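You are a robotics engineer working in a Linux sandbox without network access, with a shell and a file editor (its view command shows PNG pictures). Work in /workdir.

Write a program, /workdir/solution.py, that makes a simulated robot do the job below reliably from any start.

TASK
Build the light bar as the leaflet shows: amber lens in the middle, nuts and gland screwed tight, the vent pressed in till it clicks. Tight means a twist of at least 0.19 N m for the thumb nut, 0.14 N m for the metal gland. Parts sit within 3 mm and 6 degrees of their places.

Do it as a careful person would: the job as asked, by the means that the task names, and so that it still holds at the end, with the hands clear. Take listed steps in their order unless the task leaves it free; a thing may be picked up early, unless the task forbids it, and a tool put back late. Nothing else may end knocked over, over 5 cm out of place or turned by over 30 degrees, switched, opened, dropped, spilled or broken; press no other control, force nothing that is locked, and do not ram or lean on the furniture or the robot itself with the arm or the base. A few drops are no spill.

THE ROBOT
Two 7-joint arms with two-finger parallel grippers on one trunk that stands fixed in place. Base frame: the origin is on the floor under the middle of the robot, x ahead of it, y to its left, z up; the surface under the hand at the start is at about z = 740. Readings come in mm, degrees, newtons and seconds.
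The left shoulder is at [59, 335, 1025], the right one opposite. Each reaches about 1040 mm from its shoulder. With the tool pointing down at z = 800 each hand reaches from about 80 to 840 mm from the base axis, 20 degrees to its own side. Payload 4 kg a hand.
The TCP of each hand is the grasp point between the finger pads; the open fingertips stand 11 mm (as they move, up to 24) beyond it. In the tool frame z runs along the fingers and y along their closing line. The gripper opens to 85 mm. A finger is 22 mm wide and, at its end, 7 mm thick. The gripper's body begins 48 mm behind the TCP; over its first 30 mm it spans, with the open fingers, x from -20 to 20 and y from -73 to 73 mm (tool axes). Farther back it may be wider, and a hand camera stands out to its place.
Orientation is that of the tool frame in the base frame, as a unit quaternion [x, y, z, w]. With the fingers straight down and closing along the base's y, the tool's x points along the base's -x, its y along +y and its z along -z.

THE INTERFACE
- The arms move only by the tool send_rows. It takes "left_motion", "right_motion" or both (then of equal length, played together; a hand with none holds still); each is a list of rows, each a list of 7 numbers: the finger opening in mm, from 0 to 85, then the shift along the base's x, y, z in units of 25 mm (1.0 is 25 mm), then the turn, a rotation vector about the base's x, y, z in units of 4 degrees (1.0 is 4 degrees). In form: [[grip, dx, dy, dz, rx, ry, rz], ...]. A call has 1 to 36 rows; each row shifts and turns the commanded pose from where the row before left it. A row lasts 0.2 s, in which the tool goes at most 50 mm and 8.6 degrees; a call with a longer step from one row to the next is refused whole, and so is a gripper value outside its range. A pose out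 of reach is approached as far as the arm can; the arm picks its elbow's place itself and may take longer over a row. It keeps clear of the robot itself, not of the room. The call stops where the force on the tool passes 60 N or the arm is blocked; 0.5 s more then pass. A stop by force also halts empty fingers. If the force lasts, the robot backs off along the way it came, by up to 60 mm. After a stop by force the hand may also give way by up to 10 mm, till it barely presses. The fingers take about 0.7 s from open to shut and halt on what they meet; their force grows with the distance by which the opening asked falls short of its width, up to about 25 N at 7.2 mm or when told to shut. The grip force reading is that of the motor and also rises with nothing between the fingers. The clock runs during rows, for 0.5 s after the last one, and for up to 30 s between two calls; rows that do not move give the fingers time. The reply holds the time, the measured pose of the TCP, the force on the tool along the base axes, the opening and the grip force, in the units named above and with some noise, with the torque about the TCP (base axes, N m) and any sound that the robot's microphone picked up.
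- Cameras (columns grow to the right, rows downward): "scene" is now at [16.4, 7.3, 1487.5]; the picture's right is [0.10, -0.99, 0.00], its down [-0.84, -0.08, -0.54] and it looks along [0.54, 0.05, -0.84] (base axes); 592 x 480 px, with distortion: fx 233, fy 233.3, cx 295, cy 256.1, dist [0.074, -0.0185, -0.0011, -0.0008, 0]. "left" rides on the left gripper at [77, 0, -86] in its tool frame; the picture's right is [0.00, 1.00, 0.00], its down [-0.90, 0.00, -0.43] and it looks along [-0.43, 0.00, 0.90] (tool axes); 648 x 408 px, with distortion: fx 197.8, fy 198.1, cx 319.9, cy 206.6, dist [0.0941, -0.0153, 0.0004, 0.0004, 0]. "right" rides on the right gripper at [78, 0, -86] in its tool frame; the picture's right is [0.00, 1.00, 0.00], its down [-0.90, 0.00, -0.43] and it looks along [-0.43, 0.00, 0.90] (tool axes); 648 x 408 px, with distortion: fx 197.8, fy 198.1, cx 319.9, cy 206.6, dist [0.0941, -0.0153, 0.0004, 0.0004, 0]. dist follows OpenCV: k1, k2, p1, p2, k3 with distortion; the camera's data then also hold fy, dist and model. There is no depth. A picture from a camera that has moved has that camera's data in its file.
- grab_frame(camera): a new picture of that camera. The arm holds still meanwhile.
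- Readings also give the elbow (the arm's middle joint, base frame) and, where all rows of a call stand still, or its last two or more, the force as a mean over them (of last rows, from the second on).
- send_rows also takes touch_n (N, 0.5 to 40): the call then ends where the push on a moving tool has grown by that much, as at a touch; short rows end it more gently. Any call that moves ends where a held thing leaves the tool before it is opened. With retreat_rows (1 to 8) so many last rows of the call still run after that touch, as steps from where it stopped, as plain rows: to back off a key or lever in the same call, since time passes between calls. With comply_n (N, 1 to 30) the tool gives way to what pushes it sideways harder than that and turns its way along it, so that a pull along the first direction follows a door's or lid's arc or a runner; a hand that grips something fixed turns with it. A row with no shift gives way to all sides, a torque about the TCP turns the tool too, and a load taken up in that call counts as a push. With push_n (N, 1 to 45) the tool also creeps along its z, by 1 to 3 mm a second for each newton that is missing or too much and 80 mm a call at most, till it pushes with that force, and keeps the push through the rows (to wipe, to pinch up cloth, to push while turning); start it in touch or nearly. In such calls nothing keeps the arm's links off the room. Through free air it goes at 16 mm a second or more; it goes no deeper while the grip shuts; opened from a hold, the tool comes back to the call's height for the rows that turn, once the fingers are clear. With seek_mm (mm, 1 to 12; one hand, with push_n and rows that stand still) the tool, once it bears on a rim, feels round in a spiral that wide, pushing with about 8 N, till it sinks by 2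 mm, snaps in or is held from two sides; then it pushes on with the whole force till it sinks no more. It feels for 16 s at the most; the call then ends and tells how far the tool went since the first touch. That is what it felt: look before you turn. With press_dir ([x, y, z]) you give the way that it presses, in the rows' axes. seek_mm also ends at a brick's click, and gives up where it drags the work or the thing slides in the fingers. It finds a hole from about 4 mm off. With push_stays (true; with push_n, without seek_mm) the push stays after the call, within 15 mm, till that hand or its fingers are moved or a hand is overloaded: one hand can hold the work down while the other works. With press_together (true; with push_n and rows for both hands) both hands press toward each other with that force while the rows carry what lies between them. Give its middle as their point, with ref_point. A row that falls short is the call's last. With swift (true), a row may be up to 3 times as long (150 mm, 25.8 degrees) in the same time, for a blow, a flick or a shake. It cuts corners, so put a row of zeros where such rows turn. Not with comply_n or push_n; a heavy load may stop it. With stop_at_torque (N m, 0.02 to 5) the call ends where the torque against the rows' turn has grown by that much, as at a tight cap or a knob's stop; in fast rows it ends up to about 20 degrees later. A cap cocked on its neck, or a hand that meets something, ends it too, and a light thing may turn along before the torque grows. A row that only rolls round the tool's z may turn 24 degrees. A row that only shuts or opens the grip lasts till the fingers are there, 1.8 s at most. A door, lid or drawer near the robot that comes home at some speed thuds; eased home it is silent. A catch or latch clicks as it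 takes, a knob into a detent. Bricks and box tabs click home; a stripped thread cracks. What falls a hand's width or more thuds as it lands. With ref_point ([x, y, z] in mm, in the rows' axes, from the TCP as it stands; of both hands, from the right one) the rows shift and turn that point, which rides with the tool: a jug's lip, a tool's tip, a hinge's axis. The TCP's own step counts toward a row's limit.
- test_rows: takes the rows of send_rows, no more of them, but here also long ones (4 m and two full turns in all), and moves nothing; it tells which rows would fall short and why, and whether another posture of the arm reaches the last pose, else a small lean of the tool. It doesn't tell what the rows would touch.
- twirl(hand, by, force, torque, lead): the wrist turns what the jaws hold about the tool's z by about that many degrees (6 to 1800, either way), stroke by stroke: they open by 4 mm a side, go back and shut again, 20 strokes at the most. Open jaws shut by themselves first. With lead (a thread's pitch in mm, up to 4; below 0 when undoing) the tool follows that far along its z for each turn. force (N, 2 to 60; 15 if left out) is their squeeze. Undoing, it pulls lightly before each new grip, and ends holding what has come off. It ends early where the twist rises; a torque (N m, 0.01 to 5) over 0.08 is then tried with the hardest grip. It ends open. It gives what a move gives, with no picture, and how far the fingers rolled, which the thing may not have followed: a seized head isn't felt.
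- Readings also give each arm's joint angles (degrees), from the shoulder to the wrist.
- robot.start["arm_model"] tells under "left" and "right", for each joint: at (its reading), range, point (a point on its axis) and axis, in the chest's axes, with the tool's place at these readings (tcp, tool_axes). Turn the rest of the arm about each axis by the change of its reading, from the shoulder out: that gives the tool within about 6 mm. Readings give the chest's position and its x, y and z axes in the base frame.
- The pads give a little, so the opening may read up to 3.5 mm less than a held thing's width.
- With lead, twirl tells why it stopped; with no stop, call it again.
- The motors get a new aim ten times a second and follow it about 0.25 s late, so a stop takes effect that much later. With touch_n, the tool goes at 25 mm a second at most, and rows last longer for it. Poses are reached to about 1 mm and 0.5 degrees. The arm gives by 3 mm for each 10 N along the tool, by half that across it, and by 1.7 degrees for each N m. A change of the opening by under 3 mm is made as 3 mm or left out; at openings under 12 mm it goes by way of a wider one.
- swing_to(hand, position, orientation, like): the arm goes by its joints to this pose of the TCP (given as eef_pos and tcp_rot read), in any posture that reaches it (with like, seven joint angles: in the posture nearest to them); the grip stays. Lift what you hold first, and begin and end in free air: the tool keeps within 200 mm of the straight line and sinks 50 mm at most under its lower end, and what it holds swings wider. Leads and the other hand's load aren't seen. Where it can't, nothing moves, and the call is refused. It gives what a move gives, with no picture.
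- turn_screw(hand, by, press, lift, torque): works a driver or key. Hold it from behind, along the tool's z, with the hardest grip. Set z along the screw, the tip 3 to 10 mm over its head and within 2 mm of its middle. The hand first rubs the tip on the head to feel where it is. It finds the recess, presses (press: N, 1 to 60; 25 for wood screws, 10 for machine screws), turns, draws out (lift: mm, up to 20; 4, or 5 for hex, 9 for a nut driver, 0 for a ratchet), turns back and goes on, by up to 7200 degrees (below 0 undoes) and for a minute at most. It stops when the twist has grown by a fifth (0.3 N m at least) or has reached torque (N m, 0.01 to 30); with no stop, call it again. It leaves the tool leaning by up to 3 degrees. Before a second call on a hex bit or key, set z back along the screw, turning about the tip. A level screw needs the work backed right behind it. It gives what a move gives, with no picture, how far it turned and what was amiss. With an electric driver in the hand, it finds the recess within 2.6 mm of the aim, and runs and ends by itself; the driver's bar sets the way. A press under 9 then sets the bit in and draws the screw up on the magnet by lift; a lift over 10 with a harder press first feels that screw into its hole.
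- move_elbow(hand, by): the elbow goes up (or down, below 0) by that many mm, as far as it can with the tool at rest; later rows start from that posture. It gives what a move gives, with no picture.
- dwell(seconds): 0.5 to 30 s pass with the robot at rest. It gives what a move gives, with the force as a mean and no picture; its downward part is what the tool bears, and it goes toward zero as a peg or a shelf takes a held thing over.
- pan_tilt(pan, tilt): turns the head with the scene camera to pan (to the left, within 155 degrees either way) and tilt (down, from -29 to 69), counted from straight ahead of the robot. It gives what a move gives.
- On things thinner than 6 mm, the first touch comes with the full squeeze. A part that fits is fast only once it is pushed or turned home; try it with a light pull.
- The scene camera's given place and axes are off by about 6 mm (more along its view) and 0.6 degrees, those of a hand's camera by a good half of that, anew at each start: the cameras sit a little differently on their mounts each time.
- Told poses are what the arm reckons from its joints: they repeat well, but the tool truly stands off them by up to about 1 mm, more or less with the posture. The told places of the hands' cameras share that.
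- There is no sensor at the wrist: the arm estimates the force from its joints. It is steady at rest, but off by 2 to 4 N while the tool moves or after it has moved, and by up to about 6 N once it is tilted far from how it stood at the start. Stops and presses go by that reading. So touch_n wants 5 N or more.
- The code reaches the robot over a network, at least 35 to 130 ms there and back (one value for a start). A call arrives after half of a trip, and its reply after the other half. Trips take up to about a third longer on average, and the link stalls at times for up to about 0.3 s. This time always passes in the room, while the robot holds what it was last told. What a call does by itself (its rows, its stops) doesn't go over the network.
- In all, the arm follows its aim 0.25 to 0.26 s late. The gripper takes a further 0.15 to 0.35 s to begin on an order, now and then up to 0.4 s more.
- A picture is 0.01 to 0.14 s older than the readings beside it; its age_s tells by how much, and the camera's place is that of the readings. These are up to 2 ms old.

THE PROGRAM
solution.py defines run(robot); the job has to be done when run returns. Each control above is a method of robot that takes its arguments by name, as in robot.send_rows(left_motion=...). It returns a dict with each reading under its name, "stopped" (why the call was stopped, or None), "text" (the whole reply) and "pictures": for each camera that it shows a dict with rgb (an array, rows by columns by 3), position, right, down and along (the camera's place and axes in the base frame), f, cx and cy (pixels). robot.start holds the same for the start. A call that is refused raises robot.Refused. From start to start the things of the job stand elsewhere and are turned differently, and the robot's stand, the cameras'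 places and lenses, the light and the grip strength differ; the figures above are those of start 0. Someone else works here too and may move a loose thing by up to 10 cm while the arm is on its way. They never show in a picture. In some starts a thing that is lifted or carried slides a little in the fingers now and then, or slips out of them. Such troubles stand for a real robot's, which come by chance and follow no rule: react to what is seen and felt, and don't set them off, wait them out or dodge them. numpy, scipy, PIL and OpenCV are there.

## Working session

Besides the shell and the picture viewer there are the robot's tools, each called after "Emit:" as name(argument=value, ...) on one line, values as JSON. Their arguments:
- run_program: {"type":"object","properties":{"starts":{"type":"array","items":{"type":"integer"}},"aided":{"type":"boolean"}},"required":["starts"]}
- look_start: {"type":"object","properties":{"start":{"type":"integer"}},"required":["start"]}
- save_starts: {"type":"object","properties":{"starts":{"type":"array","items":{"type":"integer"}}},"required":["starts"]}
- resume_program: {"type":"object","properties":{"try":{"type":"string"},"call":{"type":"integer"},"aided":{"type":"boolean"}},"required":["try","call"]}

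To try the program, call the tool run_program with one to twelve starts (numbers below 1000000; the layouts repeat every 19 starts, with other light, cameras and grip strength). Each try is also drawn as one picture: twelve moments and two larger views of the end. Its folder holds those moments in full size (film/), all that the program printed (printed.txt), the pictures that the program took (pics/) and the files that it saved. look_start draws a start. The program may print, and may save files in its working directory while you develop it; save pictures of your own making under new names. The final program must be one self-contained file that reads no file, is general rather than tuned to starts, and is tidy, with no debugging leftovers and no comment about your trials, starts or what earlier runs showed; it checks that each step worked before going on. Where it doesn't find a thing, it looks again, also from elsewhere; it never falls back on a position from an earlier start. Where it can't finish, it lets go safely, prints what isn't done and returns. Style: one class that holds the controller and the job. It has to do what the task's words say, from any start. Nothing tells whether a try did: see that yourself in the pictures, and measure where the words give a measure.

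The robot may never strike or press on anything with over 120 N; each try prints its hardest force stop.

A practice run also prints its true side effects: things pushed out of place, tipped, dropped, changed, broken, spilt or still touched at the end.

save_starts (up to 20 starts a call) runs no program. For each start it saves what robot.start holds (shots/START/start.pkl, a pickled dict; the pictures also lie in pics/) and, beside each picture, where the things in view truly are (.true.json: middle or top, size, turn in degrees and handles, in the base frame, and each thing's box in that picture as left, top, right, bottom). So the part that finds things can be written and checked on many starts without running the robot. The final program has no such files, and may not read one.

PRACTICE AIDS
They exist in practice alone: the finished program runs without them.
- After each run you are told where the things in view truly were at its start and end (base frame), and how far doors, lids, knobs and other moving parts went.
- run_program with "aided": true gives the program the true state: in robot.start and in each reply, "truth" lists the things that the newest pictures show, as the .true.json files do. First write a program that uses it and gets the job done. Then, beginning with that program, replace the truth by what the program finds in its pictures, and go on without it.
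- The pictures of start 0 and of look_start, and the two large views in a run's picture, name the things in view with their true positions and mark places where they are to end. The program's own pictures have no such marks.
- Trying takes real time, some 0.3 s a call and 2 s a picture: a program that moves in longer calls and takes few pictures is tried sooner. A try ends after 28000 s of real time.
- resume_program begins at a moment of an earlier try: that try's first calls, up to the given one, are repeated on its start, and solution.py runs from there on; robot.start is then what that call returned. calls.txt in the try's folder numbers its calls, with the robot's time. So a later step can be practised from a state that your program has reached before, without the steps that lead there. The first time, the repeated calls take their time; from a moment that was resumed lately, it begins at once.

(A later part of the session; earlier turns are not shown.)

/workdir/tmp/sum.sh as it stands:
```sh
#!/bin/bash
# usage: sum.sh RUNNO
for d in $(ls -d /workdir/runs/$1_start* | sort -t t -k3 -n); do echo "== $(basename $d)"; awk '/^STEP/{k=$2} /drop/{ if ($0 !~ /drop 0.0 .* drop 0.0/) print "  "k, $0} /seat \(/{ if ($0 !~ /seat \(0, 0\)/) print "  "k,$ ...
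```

```bash
cd /workdir && ls && ls runs | tail -30 && wc -l dev/*.py && bash tmp/sum.sh 042 150 | head -150
```

```text
build.sh
dev
dev_033
dev_036
dev_039
pics
runs
shots
solution.py
start0
tmp
039_start12
039_start14
039_start17
039_start18
039_start2
039_start3
039_start5
039_start6
039_start8
039_start9
040_start42
040_start44
040_start46
040_start50
041_start42
041_start44
041_start50
041_start52
042_start57
042_start61
042_start64
042_start68
042_start70
042_start72
042_start73
042_start76
042_start80
042_start83
042_start87
042_start91
  186 dev/a_geo.py
  244 dev/b_see.py
  710 dev/c_job.py
  163 dev/core.py
  128 dev/d_data.py
   39 dev/z_dbg.py
   31 dev/z_drop.py
   21 dev/z_gland.py
   17 dev/z_seat.py
 1539 total
== 042_start57
 module ! the module has moved
 gland unflip right [-55.1, 63.5, -12.0, 91.2, 127.3, -62.9, -31.4]
 vent heard: snap
 vent [155 final]FINAL 1876 [(' gland', [556.0, -132.0, 774.0], 0), ('r vent', [514.0, -131.0, 767.0], 0)]
== 042_start61
 module drop 1.5 [44 place] drop 2.0
 amber drop 0.0 [84 place] drop 1.5
 gasket drop 6.0 [96 place] drop 5.0
 gland unflip right [28.6, 68.4, -39.1, 113.5, -103.0, -95.9, -5.6]
 gland ! it found no way there; nothing moved
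 gland unflip right [-84.4, 46.7, -95.6, 99.3, -133.5, -87.1, 103.8]
 vent heard: snap
 vent [152 final]FINAL 1829 [(' gland', [592.0, -148.0, 774.0], 0), ('r vent', [550.0, -148.0, 767.0], 0)]
== 042_start64
 vent heard: snap
 vent [142 final]FINAL 1723 [(' gland', [574.0, -176.0, 774.0], 0), ('r vent', [532.0, -175.0, 767.0], 0)]
== 042_start68
 driver ! the left hand was stopped: stopped in row 4 (left hand): the held thing left the tool; the commanded pose is now the measured one
 driver drop 0.0 [32 place] drop 3.5
 module drop 0.0 [54 place] drop 1.5
 vent heard: snap
 vent [148 final]FINAL 1771 [(' gland', [536.0, -105.0, 774.0], 0), ('r vent', [494.0, -106.0, 767.0], 0)]
== 042_start70
 driver drop 3.0 [30 place] drop 3.0
 cup ! the cup has moved
 cup [67 take:held] heard: thud
 cup ! the left hand was stopped: stopped in row 13 (left hand): the held thing left the tool; the commanded pose is now the measured one
 vent heard: snap
 vent [158 final]FINAL 1830 [(' gland', [587.0, -144.0, 774.0], 0), ('r vent', [545.0, -141.0, 767.0], 0)]
== 042_start72
 module ! the module has moved
 flood ! the left hand was stopped: stopped in row 5 (left hand): the held thing left the tool; the commanded pose is now the measured one
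 gasket drop 1.5 [98 place] drop 3.0
 vent heard: snap
 vent [155 final]FINAL 1832 [(' gland', [575.0, -282.0, 774.0], 0), ('r vent', [533.0, -278.0, 767.0], 0)]
== 042_start73
 [2 calibrate] unflip left [175.3, -64.8, 91.6, 115.3, 86.4, 69.5, -67.8]
 [3 calibrate] unflip left [175.3, -45.1, 105.6, 115.8, 76.6, 47.6, -64.7]
 [4 calibrate] unflip left [172.0, -55.2, 118.2, 103.7, 48.4, 40.6, 23.2]
 ! the views of the left camera do not agree
 [5 survey] [6 survey] unflip left [149.0, -33.0, 136.1, 94.2, 38.0, 39.9, -27.9]
 [10 calibrate] unflip left [175.7, -45.3, 105.3, 115.6, 76.7, 48.6, -64.8]
 [11 calibrate] unflip left [172.1, -55.4, 118.0, 103.8, 49.2, 40.6, 22.8]
 ! the views of the left camera do not agree
 [14 calibrate] unflip left [175.3, -60.2, 96.0, 115.4, 84.1, 63.6, -67.6]
 [15 calibrate] unflip left [175.6, -44.7, 106.0, 115.9, 76.6, 47.5, -64.5]
 [16 calibrate] unflip left [171.9, -55.4, 117.8, 103.8, 49.2, 40.7, 22.8]
 ! the views of the left camera do not agree
 [21 calibrate] unflip left [175.3, -45.2, 105.3, 116.1, 77.2, 47.9, -65.1]
 [22 calibrate] unflip left [171.7, -55.6, 117.9, 103.7, 48.1, 40.5, 24.1]
 ! the views of the left camera do not agree
 [23 survey] unflip left [100.6, -32.3, 84.6, 126.9, 17.5, 42.6, 45.6]
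 [26 calibrate] unflip left [175.3, -61.5, 94.6, 115.3, 84.4, 65.4, -67.4]
 [27 calibrate] unflip left [175.2, -44.5, 106.2, 116.2, 76.8, 46.3, -64.3]
 [28 calibrate] unflip left [172.0, -55.2, 117.9, 103.8, 49.0, 40.6, 22.9]
 ! the views of the left camera do not agree
 [29 survey] [30 survey] unflip left [155.3, -44.5, 137.2, 73.7, 52.0, 57.4, -58.0]
 flood drop 1.5 [118 place] drop 2.5
 vent heard: snap
 vent [176 final]FINAL 2069 [(' gland', [601.0, -198.0, 774.0], 0), ('r vent', [559.0, -198.0, 767.0], 0)]
== 042_start76
 vent heard: snap
 vent [151 final]FINAL 1785 [(' gland', [555.0, -134.0, 774.0], 0), ('r vent', [513.0, -133.0, 767.0], 0)]
== 042_start80
 vent heard: snap
 vent [152 final]FINAL 1792 [(' gland', [594.0, -148.0, 774.0], 0), ('r vent', [552.0, -148.0, 767.0], 0)]
== 042_start83
 nut drop 3.5 [109 place] drop 3.5
 vent heard: snap
 vent [142 final]FINAL 1706 [(' gland', [572.0, -176.0, 774.0], 0), ('r vent', [530.0, -174.0, 767.0], 0)]
== 042_start87
 vent heard: snap
 vent [145 final]FINAL 1766 [(' gland', [539.0, -104.0, 774.0], 0), ('r vent', [497.0, -106.0, 767.0], 0)]
== 042_start91
 [18 survey] [19 survey] [20 survey] [21 survey] [22 survey] [23 survey] unflip right [-119.5, -40.5, -131.2, 81.6, -26.0, 47.2, -11.5]
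 module ! the module has moved
 gasket drop 1.5 [92 place] drop 3.0
 nut ! the nut is not in its place
 nut drop 0.0 [134 place] drop 1.5
 vent heard: snap
 vent [157 final]FINAL 1830 [(' gland', [571.0, -285.0, 774.0], 0), ('r vent', [529.0, -281.0, 767.0], 0)]
```

```bash
cd /workdir && cat build.sh && cat dev/a_geo.py && cat dev/b_see.py
```

```text
#!/bin/bash
cd /workdir
if [ "$1" = final ]; then cat dev/a_geo.py dev/b_see.py dev/c_job.py | grep -v '#dbg' > solution.py
else cat dev/a_geo.py dev/b_see.py dev/c_job.py dev/z_dbg.py > solution.py; fi
python3 -c "import ast;ast.parse(open('solution.py').read())" && wc -l solution.py
import contextlib
import itertools
from types import SimpleNamespace as Item

import cv2
import numpy as np
from scipy import ndimage
from scipy.optimize import least_squares
from scipy.spatial.transform import Rotation

UP = np.array([0., 0., 1.])
FLAT = np.array([1., 1., 0.])
CAMERA_AT = np.array([77., 0., -86.])
WRIST_AT = np.array([0., 0., -309.5])
UPPER_ARM, FOREARM = 421., 315.
SHOULDERS = {'left': np.array([59., 335., 1025.]), 'right': np.array([59., -335., 1025.])}


def spin(vector):
    return Rotation.from_rotvec(np.radians(vector)).as_matrix()


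def rz(degrees):
    return spin(UP * degrees)


def angles(matrix):
    return np.degrees(Rotation.from_matrix(matrix).as_rotvec())


def wrap(angle, period=360.):
    return (angle + period / 2) % period - period / 2


def bearing(vector):
    return np.degrees(np.arctan2(vector[1], vector[0]))


def gap(a, b):
    return np.hypot(a[0] - b[0], a[1] - b[1])


def tool(yaw, lean=0., tilt=0.):
    """Fingers down, camera on the side that yaw points to. lean swings the fingers toward that side, tilt across it."""
    return rz(yaw) @ np.diag([1., -1., -1.]) @ spin([0, lean, 0]) @ spin([tilt, 0, 0])


def heading(rot):
    return bearing(np.cross(UP, rot[:, 1]))


def tip_reach(opening):
    """How far the fingertips stand beyond the TCP."""
    return np.sqrt(57.15 ** 2 - (opening / 2 - 5) ** 2) - 32.3


def camera_axes(picture):
    u, _, vt = np.linalg.svd(np.array([picture['right'], picture['down'], picture['along']]))
    return u @ vt


def project(view, points):
    local = (np.asarray(points, float) - view.pos) @ view.rot.T
    depth = np.maximum(local[..., 2], 1e-3)
    x, y = local[..., 0] / depth, local[..., 1] / depth
    r2 = x * x + y * y
    k1, k2, p1, p2, k3 = view.dist
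    gain = 1 + r2 * (k1 + r2 * (k2 + r2 * k3))
    pixels = np.stack([view.f * (x * gain + 2 * p1 * x * y + p2 * (r2 + 2 * x * x)) + view.cx,
                       view.fy * (y * gain + p1 * (r2 + 2 * y * y) + 2 * p2 * x * y) + view.cy], -1)
    pixels[(depth < 1) | (r2 > 3.6)] = -1e4
    return pixels


def remount(view, error):
    """The view as seen from a camera that is shifted and turned on its mount."""
    return Item(**{**vars(view), 'pos': view.pos + view.rot.T @ error[:3], 'rot': spin(error[3:6]).T @ view.rot})


def blot(view, corners):
    """The pixels that a convex body covers."""
    mask = np.zeros(view.rgb.shape[:2], np.uint8)
    pixels = project(view, np.linspace(corners[:, None], corners[None], 13).reshape(-1, 3))
    cv2.fillConvexPoly(mask, cv2.convexHull(pixels[pixels[:, 0] > -1e3].astype(np.int32)), 1)
    return cv2.dilate(mask, np.ones((5, 5), np.uint8)) > 0


def finger_mask(view, hand):
    """The pixels that the gripper covers."""
    half, tip = hand.width / 2, tip_reach(hand.width)
    links = [[(11, half, tip), (11, half + 8, tip), (11, half, tip - 38), (11, half + 8, tip - 38)],
             [(11, half + 12, tip - 33), (13, half + 31, tip - 46), (13, half + 31, tip - 56), (20, half + 2, tip - 42)],
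             [(20, half + 2, tip - 42), (20, half + 13, tip - 42), (20, 7, -66), (20, 22, -66)],
             [(13, half + 31, tip - 46), (13, half + 15, tip - 46), (13, 40, -72), (13, 70, -72), (13, 76, -50)],
             [(22, 0, -52), (22, 24, -52), (30, 0, -68), (30, 30, -68)]]
    bodies = [np.array([(a * x, side * y, z) for x, y, z in link for a in (1, -1)]) for link in links for side in (1, -1)]
    return np.any([blot(view, hand.pos + corners @ hand.rot.T) for corners in bodies], 0)


def ring(radius, z, tint, at=(0, 0), wall=0):
    """A round edge. tint weighs the colours so that they rise outward; wall is 1 where a wall hangs from its outside."""
    phase = np.linspace(0, 2 * np.pi, max(20, int(radius * 3)), endpoint=False)
    out = np.c_[np.cos(phase), np.sin(phase), 0 * phase]
    return Item(points=np.array([*at, z]) + radius * out, normals=out, tint=tint, wall=wall)


def frame(length, width, z, tint, corner=3., step=2., wall=0, at=(0, 0)):
    """A rectangular edge, like ring."""
    points, normals = [], []
    for axis, (half, side) in enumerate(((length / 2, width / 2), (width / 2, length / 2))):
        along = np.linspace(corner - side, side - corner, max(3, int(2 * (side - corner) / step)))
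        for sign in (1, -1):
            out = np.eye(3)[axis] * sign
            points.append(np.array([*at, z]) + half * out + along[:, None] * np.eye(3)[1 - axis])
            normals.append(np.tile(out, (len(along), 1)))
    return Item(points=np.vstack(points), normals=np.vstack(normals), tint=tint, wall=wall)


def find_edges(view, edge, pos, rot, reach):
    """Looks across a model edge for the colour step that belongs to it."""
    points, normals = edge.points @ rot.T + pos, edge.normals @ rot.T
    pixels = project(view, points)
    along = project(view, points + .1 * np.cross(rot[:, 2], normals)) - pixels
    across = along[:, ::-1] * [1, -1] / (np.linalg.norm(along, axis=1, keepdims=True) + 1e-12)
    across *= np.sign(np.sum((project(view, points + .1 * normals) - pixels) * across, 1))[:, None]
    steps = np.arange(-reach - 2, reach + 2.01, .25)
    where = (pixels[:, None] + across[:, None] * steps[None, :, None]).astype(np.float32)
    colours = cv2.remap(view.rgb, where[..., 0], where[..., 1], cv2.INTER_CUBIC, borderMode=cv2.BORDER_REPLICATE)
    slopes = ndimage.gaussian_filter1d(colours, 3., axis=1, order=1, mode='nearest') * 4
    slope = np.linalg.norm(slopes, axis=2) / 1.7 if edge.tint is None else slopes @ np.array(edge.tint, float)
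    best = np.argmax(slope[:, 8:-8], 1) + 8
    before, peak, after = (slope[np.arange(len(best)), best + k] for k in (-1, 0, 1))
    shift = steps[best] + .125 * np.clip((before - after) / np.minimum(before - 2 * peak + after, -1e-9), -2, 2)
    size = np.array(view.rgb.shape[1::-1])
    spot = np.clip(pixels, 0, size - 1).astype(int)
    seen = np.all((pixels > 5) & (pixels < size - 6), 1) & ~view.hidden[spot[:, 1], spot[:, 0]]
    seen &= np.sum((view.pos - points) * normals, 1) * edge.wall < 6
    good = seen & (peak > 3) & (peak >= np.maximum(before, after))
    return Item(view=view, points=edge.points[good], pixels=(pixels + across * shift[:, None])[good],
                across=across[good], tried=seen.sum())


def misfit(found, pos, rot, view=None):
    return np.sum((project(view or found.view, found.points @ rot.T + pos) - found.pixels) * found.across, 1)


def fit(view, model, pos, rot, slack, reaches=(4, 2, 1.5)):
    """Fits a model's edges to a view. slack: how far it may stand from pos and rot, along and about its own axes."""
    slack, pos, x = np.maximum(slack, .01), np.array(pos, float), np.zeros(6)

    def pose(x):
        return pos + rot @ x[:3], rot @ spin(x[3:])

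    def errors(x):
        place = pose(x)
        return np.concatenate([misfit(edge, *place) for edge in found])

    def softened(x):
        error = errors(x) / scale
        return np.r_[scale * np.sign(error) * np.sqrt(np.log1p(error ** 2)), x / slack]

    for reach in reaches:
        found, scale = [find_edges(view, edge, *pose(x), reach) for edge in model], max(.5, reach / 4)
        x = least_squares(softened, x, x_scale=np.minimum(slack, 1), max_nfev=25, xtol=1e-4, ftol=1e-4).x
    hits = np.sum(np.abs(errors(x)) < .8)
    pos, rot = pose(x)
    return Item(pos=pos, rot=rot, yaw=bearing(rot[:, 0]), found=found, hits=hits,
                share=hits / max(1, sum(edge.tried for edge in found)))


def disc(size):
    return cv2.getStructuringElement(cv2.MORPH_ELLIPSE, (size, size))


def sample(view, points):
    """The colours that a view shows at a grid of points, and where it shows any."""
    where = project(view, points).astype(np.float32)
    return (cv2.remap(view.rgb, where[..., 0], where[..., 1], cv2.INTER_LINEAR),
            cv2.remap((~view.hidden).astype(np.uint8), where[..., 0], where[..., 1], cv2.INTER_NEAREST) > 0)


def rectify(view, middle, half, res):
    """The picture as it lies on the level plane through middle; rows run along x and columns along y."""
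    x, y = (np.arange(-int(h / res), int(h / res) + 1) * res for h in half)
    points = np.asarray(middle) + np.stack(np.broadcast_arrays(x[:, None], y[None], 0.), -1)
    return *sample(view, points), points


TAN = np.array([170., 157., 131.])
RED, BLUE, WARM, LIGHT = np.array([[1., -1, 0], [0, 0, 1], [1, 0, -1], [.6, .6, .6]])
STUDS = [(a * 124.85, b * 28.) for a in (1, -1) for b in (1, -1)]
GLAND_HOLE, VENT_HOLE = (146.7, 20.1), (146.7, -21.9)


def tones(image):
    """Brightness, blueness and greenness against the table's colour."""
    r, g, b = np.moveaxis(np.log((image + 5) / (TAN + 5)), -1, 0)
    return (r + g + b) / 3, b - r, g - (r + b) / 2


def balance(view, level):
    """Takes the camera's cast and exposure out of a picture by the table, the warmest wide area in it."""
    image, valid, _ = rectify(view, (620, 0, level), (220, 620), 6)
    pixels = image[valid]
    if len(pixels) < 100:
        return
    _, blue, green = tones(pixels)
    plain = np.abs(green - np.percentile(green, 50, method='nearest')) < .12
    cast = np.percentile(blue[plain], 20, method='nearest')
    for _ in range(4):
        table = plain & (np.abs(blue - cast) < .08)
        cast = np.percentile(blue[table], 50, method='nearest')
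    view.rgb = (view.rgb * TAN / np.median(pixels[table], 0)).astype(np.float32)


def classes(image, res):
    light, blue, green = tones(image)
    grey, warm = (blue > .12) & (blue < .5), (blue < -.3) & (green > .03)
    white, dark, lemon = grey & (light > .12), grey & (light < -.5), green > .3 - blue / 12
    span = cv2.morphologyEx(light, cv2.MORPH_GRADIENT, np.ones((2 * int(2.5 / res) + 1,) * 2))
    return dict(table=(np.abs(blue) < .11) & (light + 2 * blue < .33) & (light > -.6), busy=span > .25, grey=grey,
                white=white, pale=grey & (light > -.03), dim=grey & (light < -.25), metal=grey & ~dark, blue=blue > .55, warm=warm,
                yellow=warm & lemon & (blue < -.6), amber=warm & ~lemon & (blue < -.9), red=(blue < -.3) & (green < -.1))


# size: length, width and height of the face that is looked for. period: its symmetry in degrees, 0 if round.
# looks: (colour, least share, most share) in a band so many mm inside the outline. edges: the model to fit.
KINDS = dict(
    base=Item(size=(345.6, 85.2, 23.5), period=360, share=.55, looks={(4, 50): [('metal', .75, 1)], (-24, -8): [('metal', 0, .4)]},
              edges=[frame(345.6, 85.2, 23.5, WARM, 3, 5, 1), ring(7.85, 23.5, LIGHT, GLAND_HOLE),
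                     ring(5.55, 23.5, LIGHT, VENT_HOLE)]),
    gasket=Item(size=(281.7, 84., 4.), period=180, share=.6, looks={(2, 15): [('red', .6, 1)]},
                edges=[frame(281.7, 84., 4, -RED, 8, 4, 1), frame(193.2, 49.4, 4, RED, 3, 4, -1)]
                + [ring(3.05, 4, RED, at) for at in STUDS]),
    hood=Item(size=(281.7, 84., 5.), period=180, share=.6, looks={(1, 8): [('dim', .6, 1)], (22, 50): [('dim', 0, .5)]},
              edges=[frame(281.7, 84., 5, LIGHT, 8, 4, 1)] + [ring(3.1, 5, LIGHT, at) for at in STUDS]),
    driver=Item(size=(35.6, 26.6, 22.), period=180, share=.7, looks={(5, 20): [('white', .45, 1)], (-3, 5): [('blue', .15, 1)]},
                edges=[frame(31.3, 20.3, 22.4, (-1, 0, 0), 2, 1.5), frame(35.6, 26.6, 22, WARM, 3, 2, 1)]),
    module=Item(size=(38.1, 38.1, 9.2), period=180, share=.7, looks={(2, 20): [('white', .45, .88), ('warm', .025, .25)]},
                edges=[frame(38.1, 38.1, 9.2, -BLUE, 4, 2, 1), ring(9.9, 9.2, BLUE), ring(1.9, 9.2, BLUE, (14, 14)),
                       ring(1.9, 9.2, BLUE, (-14, -14))]),
    cup=Item(size=(38., 38., 24.8), period=0, share=.42,
             looks={(2, 20): [('grey', .72, 1), ('busy', .55, 1), ('white', 0, .48), ('warm', 0, .04), ('blue', 0, .02)]},
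             edges=[ring(17., 24.8, LIGHT), ring(7.4, 1.5, LIGHT), ring(19., 24., WARM)]),
    flood=Item(size=(38., 38., 14.3), period=0, share=.7, looks={(3, 20): [('pale', .85, 1), ('busy', 0, .2)], (-12, -4): [('white', 0, .3)]},
               edges=[ring(19., 14.3, -BLUE, wall=1)]),
    amber=Item(size=(38., 38., 14.3), period=0, share=.7, looks={(2, 20): [('amber', .22, 1), ('warm', .4, 1), ('grey', 0, .15)]},
               edges=[ring(19., 14.3, -WARM, wall=1)]),
    nut=Item(size=(24., 24., 18.8), period=0, share=.62, looks={(2, 12): [('dim', .85, 1)], (5, 12): [('busy', 0, .3)], (-12, -4): [('dim', 0, .35)]},
             edges=[ring(12.3, 17.8, LIGHT, wall=1)]),
    vent=Item(size=(18., 18., 20.), period=0, share=.8, looks={(2, 9): [('yellow', .6, 1)]}, edges=[ring(9., 20., -WARM, wall=1)]),
    gland=Item(size=(28., 28., 18.), period=0, share=.7, edges=[ring(4.35, 32., LIGHT)],
               looks={(3, 14): [('metal', .15, 1), ('dim', 0, .35), ('warm', 0, .1)], (6, 14): [('busy', .6, 1)],
                      (-14, -7): [('grey', 0, .12)]}))
# Parts that have fallen over. tilt: how far. then: the pose that they are turned into next.
# bodies: (shade, rings as radius and distance from the middle of the head) to draw them by, the hindmost first.
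FALLEN = {
    'tipped cup': Item(size=(44., 38., 18.5), period=360, share=.6, tilt=59, then='cup',
                       looks={(9, 22): [('grey', .6, 1), ('busy', .6, 1), ('dim', 0, .36), ('warm', 0, .06), ('blue', 0, .04)],
                              (3, 9): [('grey', .26, .75)], (-12, -4): [('grey', 0, .25)]},
                       bodies=[(60, [(7, -21.4), (7, -6)]), (150, [(13, -8), (16.3, 5.4)]), (255, [(16.3, 5.4)])]),
    'lying nut': Item(size=(28., 24., 12.), period=360, share=.77, tilt=90, then='nut',
                      looks={(5, 14): [('grey', .65, 1), ('dim', .45, 1)], (-12, -5): [('grey', 0, .3)]},
                      bodies=[(60, [(6, -13.2), (6, -5.6)]), (255, [(12, -5.6), (12, 5.6)])]),
    'upturned nut': Item(size=(24., 24., 12.), period=0, share=.88, tilt=180, then='lying nut',
                         looks={(1, 4): [('dim', .55, 1)], (5, 12): [('grey', .7, 1), ('busy', .5, 1)], (-12, -5): [('grey', 0, .3)]},
                         bodies=[(255, [(12, -5.6), (12, 5.6)]), (100, [(6.5, -13.2)]), (255, [(3, -13.2)])]),
    'lying vent': Item(size=(28., 18., 9.), period=360, share=.68, tilt=90, then='vent', looks={(7, 14): [('yellow', .6, 1)]},
                       bodies=[(60, [(4.5, -13.7), (4.5, -6.2)]), (255, [(9, -6.2), (9, 6.2)])]),
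    'lying gland': Item(size=(32., 28., 18.), period=360, share=.85, tilt=90, then='gland', looks={})}
KINDS.update(FALLEN)
# How high the middle of a part's head is above the table.
HEADS = {'cup': 19.4, 'tipped cup': 18.5, 'nut': 13.2, 'lying nut': 12., 'upturned nut': 5.6, 'vent': 13.7, 'lying vent': 9.,
         'gland': 16., 'lying gland': 12.}
# A gland on its side, x toward its dome: (weight, x from, x to, |y| from, |y| to) for brightness and for blueness.
LYING = ([(-1.3, -5.5, -3, 7, 12), (.65, -9.5, -6.5, 7, 12), (.65, -2, 2, 7, 12), (.5, 10, 14, 0, 7), (-.5, -15, -11, 0, 12)],
         [(4, -10, 12, 0, 6.5), (-2, -10, 12, 8, 12), (-1, 18, 21, 0, 7), (-1, -21, -18, 0, 7)])


def part_of(kind):
    return kind.split()[-1]


def outside(kind, x, y):
    """How far points of a thing's own frame lie outside its outline."""
    length, width, _ = KINDS[kind].size
    return np.maximum(abs(x) - length / 2, abs(y) - width / 2) if length > 100 else np.hypot(x, y) - length / 2


def beyond(thing, points):
    """How far points lie outside the outline of a thing."""
    local = (points - thing.pos) @ rz(thing.yaw)
    length, width, _ = KINDS[thing.kind].size
    if KINDS[thing.kind].period:
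        return np.maximum(abs(local[..., 0]) - length / 2, abs(local[..., 1]) - width / 2)
    return np.hypot(local[..., 0], local[..., 1]) - length / 2


def scan(view, kind, middle, half):
    """The places round middle, on its level, whose colours match a kind of thing; alone tells how free each stands."""
    spec = KINDS[kind]
    long = spec.size[0] > 100
    res = 4. if long else 2. if half > 150 else 1.25
    image, valid, points = rectify(view, middle + UP * spec.size[2], (half, half), res)
    masks = classes(image, res)
    reach = int((np.hypot(*spec.size[:2]) / 2 + 25) / res)
    x, y = np.mgrid[-reach:reach + 1, -reach:reach + 1] * res
    best, yaws, alone = np.zeros((3, *valid.shape))
    for yaw in np.arange(0, 180, 3) if long else [0.]:
        c, s = np.cos(np.radians(yaw)), np.sin(np.radians(yaw))
        depth, score = -outside(kind, c * x + s * y, c * y - s * x), np.ones(valid.shape)
        for (start, end), colours in {**spec.looks, (-13, -5): [('table', .2, 1)]}.items():
            band = np.float32((depth >= start) & (depth <= end))
            seen, *hits = (cv2.filter2D(np.float32(mask), -1, band / band.sum(), borderType=cv2.BORDER_CONSTANT)
                           for mask in [valid] + [valid & masks[colour[0]] for colour in colours])
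            score *= seen > (.6 if long or start < 0 else .9)
            for hit, (_, least, most) in zip(hits, colours):
                share = hit / np.maximum(seen, .01)
                score *= (share > least - .001) * (share < most + .001) * (1 + share * (least > 0))
        better = score > best
        best[better], yaws[better], alone[better] = score[better], yaw, share[better]
    finds = []
    while best.max() > 0:
        peak = np.unravel_index(best.argmax(), best.shape)
        near = np.linalg.norm(points - points[peak], axis=2) < spec.size[0] * .8
        spot = points[near & (best > best[peak] * .98)].mean(0)
        finds.append(Item(kind=kind, pos=spot - UP * spec.size[2], yaw=yaws[peak], alone=alone[peak]))
        best[near] = 0
    return finds


def measure_lying(view, middle):
    """The pose of a gland that lies on its side."""
    image, _, points = rectify(view, middle + UP * 18, (30, 30), .6)
    channels = [np.float32(np.clip(tone, -.6, .4)) for tone in tones(image)[:2]]
    x, y = np.mgrid[-36:37, -36:37] * .6
    poses = []
    for yaw in np.arange(0, 360, 4.):
        c, s = np.cos(np.radians(yaw)), np.sin(np.radians(yaw))
        along, across, score = c * x + s * y, abs(c * y - s * x), 0
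        for channel, boxes in zip(channels, LYING):
            for weight, start, end, inner, outer in boxes:
                box = np.float32((along >= start) & (along <= end) & (across >= inner) & (across <= outer))
                score = score + weight * cv2.filter2D(channel, -1, box / box.sum())
        peak = np.unravel_index(score.argmax(), score.shape)
        poses.append(Item(kind='lying gland', pos=points[peak] - UP * 18, yaw=yaw, share=score[peak]))
    return max(poses, key=lambda pose: pose.share)


def grain(image, least):
    """Which way the colours change in a picture, as complex numbers that don't tell up from down."""
    down, right = np.gradient(ndimage.gaussian_filter(np.log(image + 25), (1, 1, 0)), axis=(0, 1))
    change = np.sum((down + 1j * right) ** 2, 2)
    return change / (abs(change) + least)


def measure_fallen(view, thing):
    """The pose of a part that has fallen over, from how a drawing of it matches the picture's edges and colours."""
    spec, head = KINDS[thing.kind], thing.pos + UP * HEADS[thing.kind]
    image, _, points = rectify(view, head, (45, 45), .6)
    masks, seen, poses = classes(image, .6), grain(image, .006), []
    body = np.float32(masks['yellow'] if part_of(thing.kind) == 'vent' else ~masks['table'])
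    for yaw in np.arange(0, spec.period or 1, 5.):
        drawing = np.zeros((101, 101), np.uint8)
        for shade, rings in spec.bodies:
            rays = head - view.pos + np.vstack([ring(*each, None).points for each in rings]) @ (rz(yaw) @ spin([0, spec.tilt, 0])).T
            flat = view.pos - head + rays * (head[2] - view.pos[2]) / rays[:, 2:]
            cv2.fillConvexPoly(drawing, cv2.convexHull(np.int32((flat[:, 1::-1] / .6 + 50) * 16)), shade, cv2.LINE_AA, 4)
        lines, inner = grain(np.float32(drawing)[..., None], .03), np.uint8(drawing > 30)
        outer = cv2.dilate(inner, disc(13)) - inner
        score = (sum(cv2.filter2D(half(seen), -1, half(lines)) for half in (np.real, np.imag)) / abs(lines).sum()
                 + cv2.filter2D(body, -1, inner / inner.sum() - outer / outer.sum()) / 2)
        score *= np.linalg.norm(points - head, axis=2) < 18
        peak = np.unravel_index(score.argmax(), score.shape)
        poses.append(Item(kind=thing.kind, pos=points[peak] - head + thing.pos, yaw=yaw, share=score[peak]))
    return max(poses, key=lambda pose: pose.share)


def measure(view, thing):
    """The pose of an upright thing that was seen roughly; share tells how much of its edges is there."""
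    spec = KINDS[thing.kind]
    if spec.size[0] > 100:
        yaws, reaches = thing.yaw + np.arange(0, spec.period, 180), (9, 4, 2, 1.5)
    else:
        yaws, reaches = thing.yaw + np.arange(0, 180 if spec.period == 180 else 1, 22.5), (4, 2.5, 1.5)
    slack = (6, 6, 8 if thing.kind == 'gasket' else 0, 0, 0, 15 * bool(spec.period))
    best = max((fit(view, spec.edges, thing.pos, rz(yaw), slack, reaches) for yaw in yaws), key=lambda each: each.share)
    return Item(kind=thing.kind, **vars(best))


def measure_gland(view, thing):
    """The pose of the gland, which stands if its dark bore shows from above, and else lies."""
    standing = measure(view, Item(kind='gland', pos=thing.pos, yaw=0.))
    bore = sample(view, standing.pos + np.array([[(x, y, 32) for x in (-1.5, 0, 1.5)] for y in (-1.5, 0, 1.5)]))[0]
    if standing.share > .7 and tones(bore)[0].max() < -.5:
        gland = standing
    else:
        gland = measure_lying(view, measure_lying(view, thing.pos).pos)
    x, y = np.mgrid[-32:33, -32:33]
    image, valid = sample(view, gland.pos + np.stack([x, y, 14 + 0 * x], -1) @ rz(gland.yaw).T)
    radius = np.hypot(np.maximum(abs(x) - 4, 0), y)
    alone = (classes(image, 1.)['table'] & valid)[(radius > 19) & (radius < 27)].mean() > .55
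    light, blue, _ = np.percentile(tones(image[radius < 10]), 75, axis=1)
    gland.share *= alone and light > -.35 and blue < .26
    return gland


def measured(view, finds):
    """The poses of those finds that are what they seemed to be."""
    things = [(measure_gland if find.kind == 'gland' else measure_fallen if find.kind in FALLEN else measure)(view, find)
              for find in finds]
    return [thing for thing in things if thing.share > KINDS[thing.kind].share]


def contours(view, load, face, drop):
    """The grain over the face of a held thing."""
    points = view.tool_pos + (load.at + face @ load.rot.T) @ view.tool_rot.T - UP * drop
    image, valid = sample(Item(**{**vars(view), 'hidden': view.fingers}), points)
    return grain(image, .003) * ndimage.binary_erosion(valid, iterations=2)


def slippage(view, load):
    """How far a held thing has slid down since the picture that was taken when it was gripped."""
    length, width, top = KINDS[load.kind].size
    x, y = np.mgrid[-length / 2 - 3:length / 2 + 3:.8, -width / 2 - 3:width / 2 + 3:.8]
    face = np.stack([x, y, top + 0 * x], -1)
    gripped = contours(load.view, load, face, 0).conj() * (beyond(Item(kind=load.kind, pos=np.zeros(3), yaw=0.), face) < 2)
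    drop = max(np.arange(0, 16, .5), key=lambda drop: np.sum(gripped * contours(view, load, face, drop)).real
               * (1.15 if abs(drop - load.drop) < 1.6 else 1))
    return drop if drop > 1.2 else 0.
```

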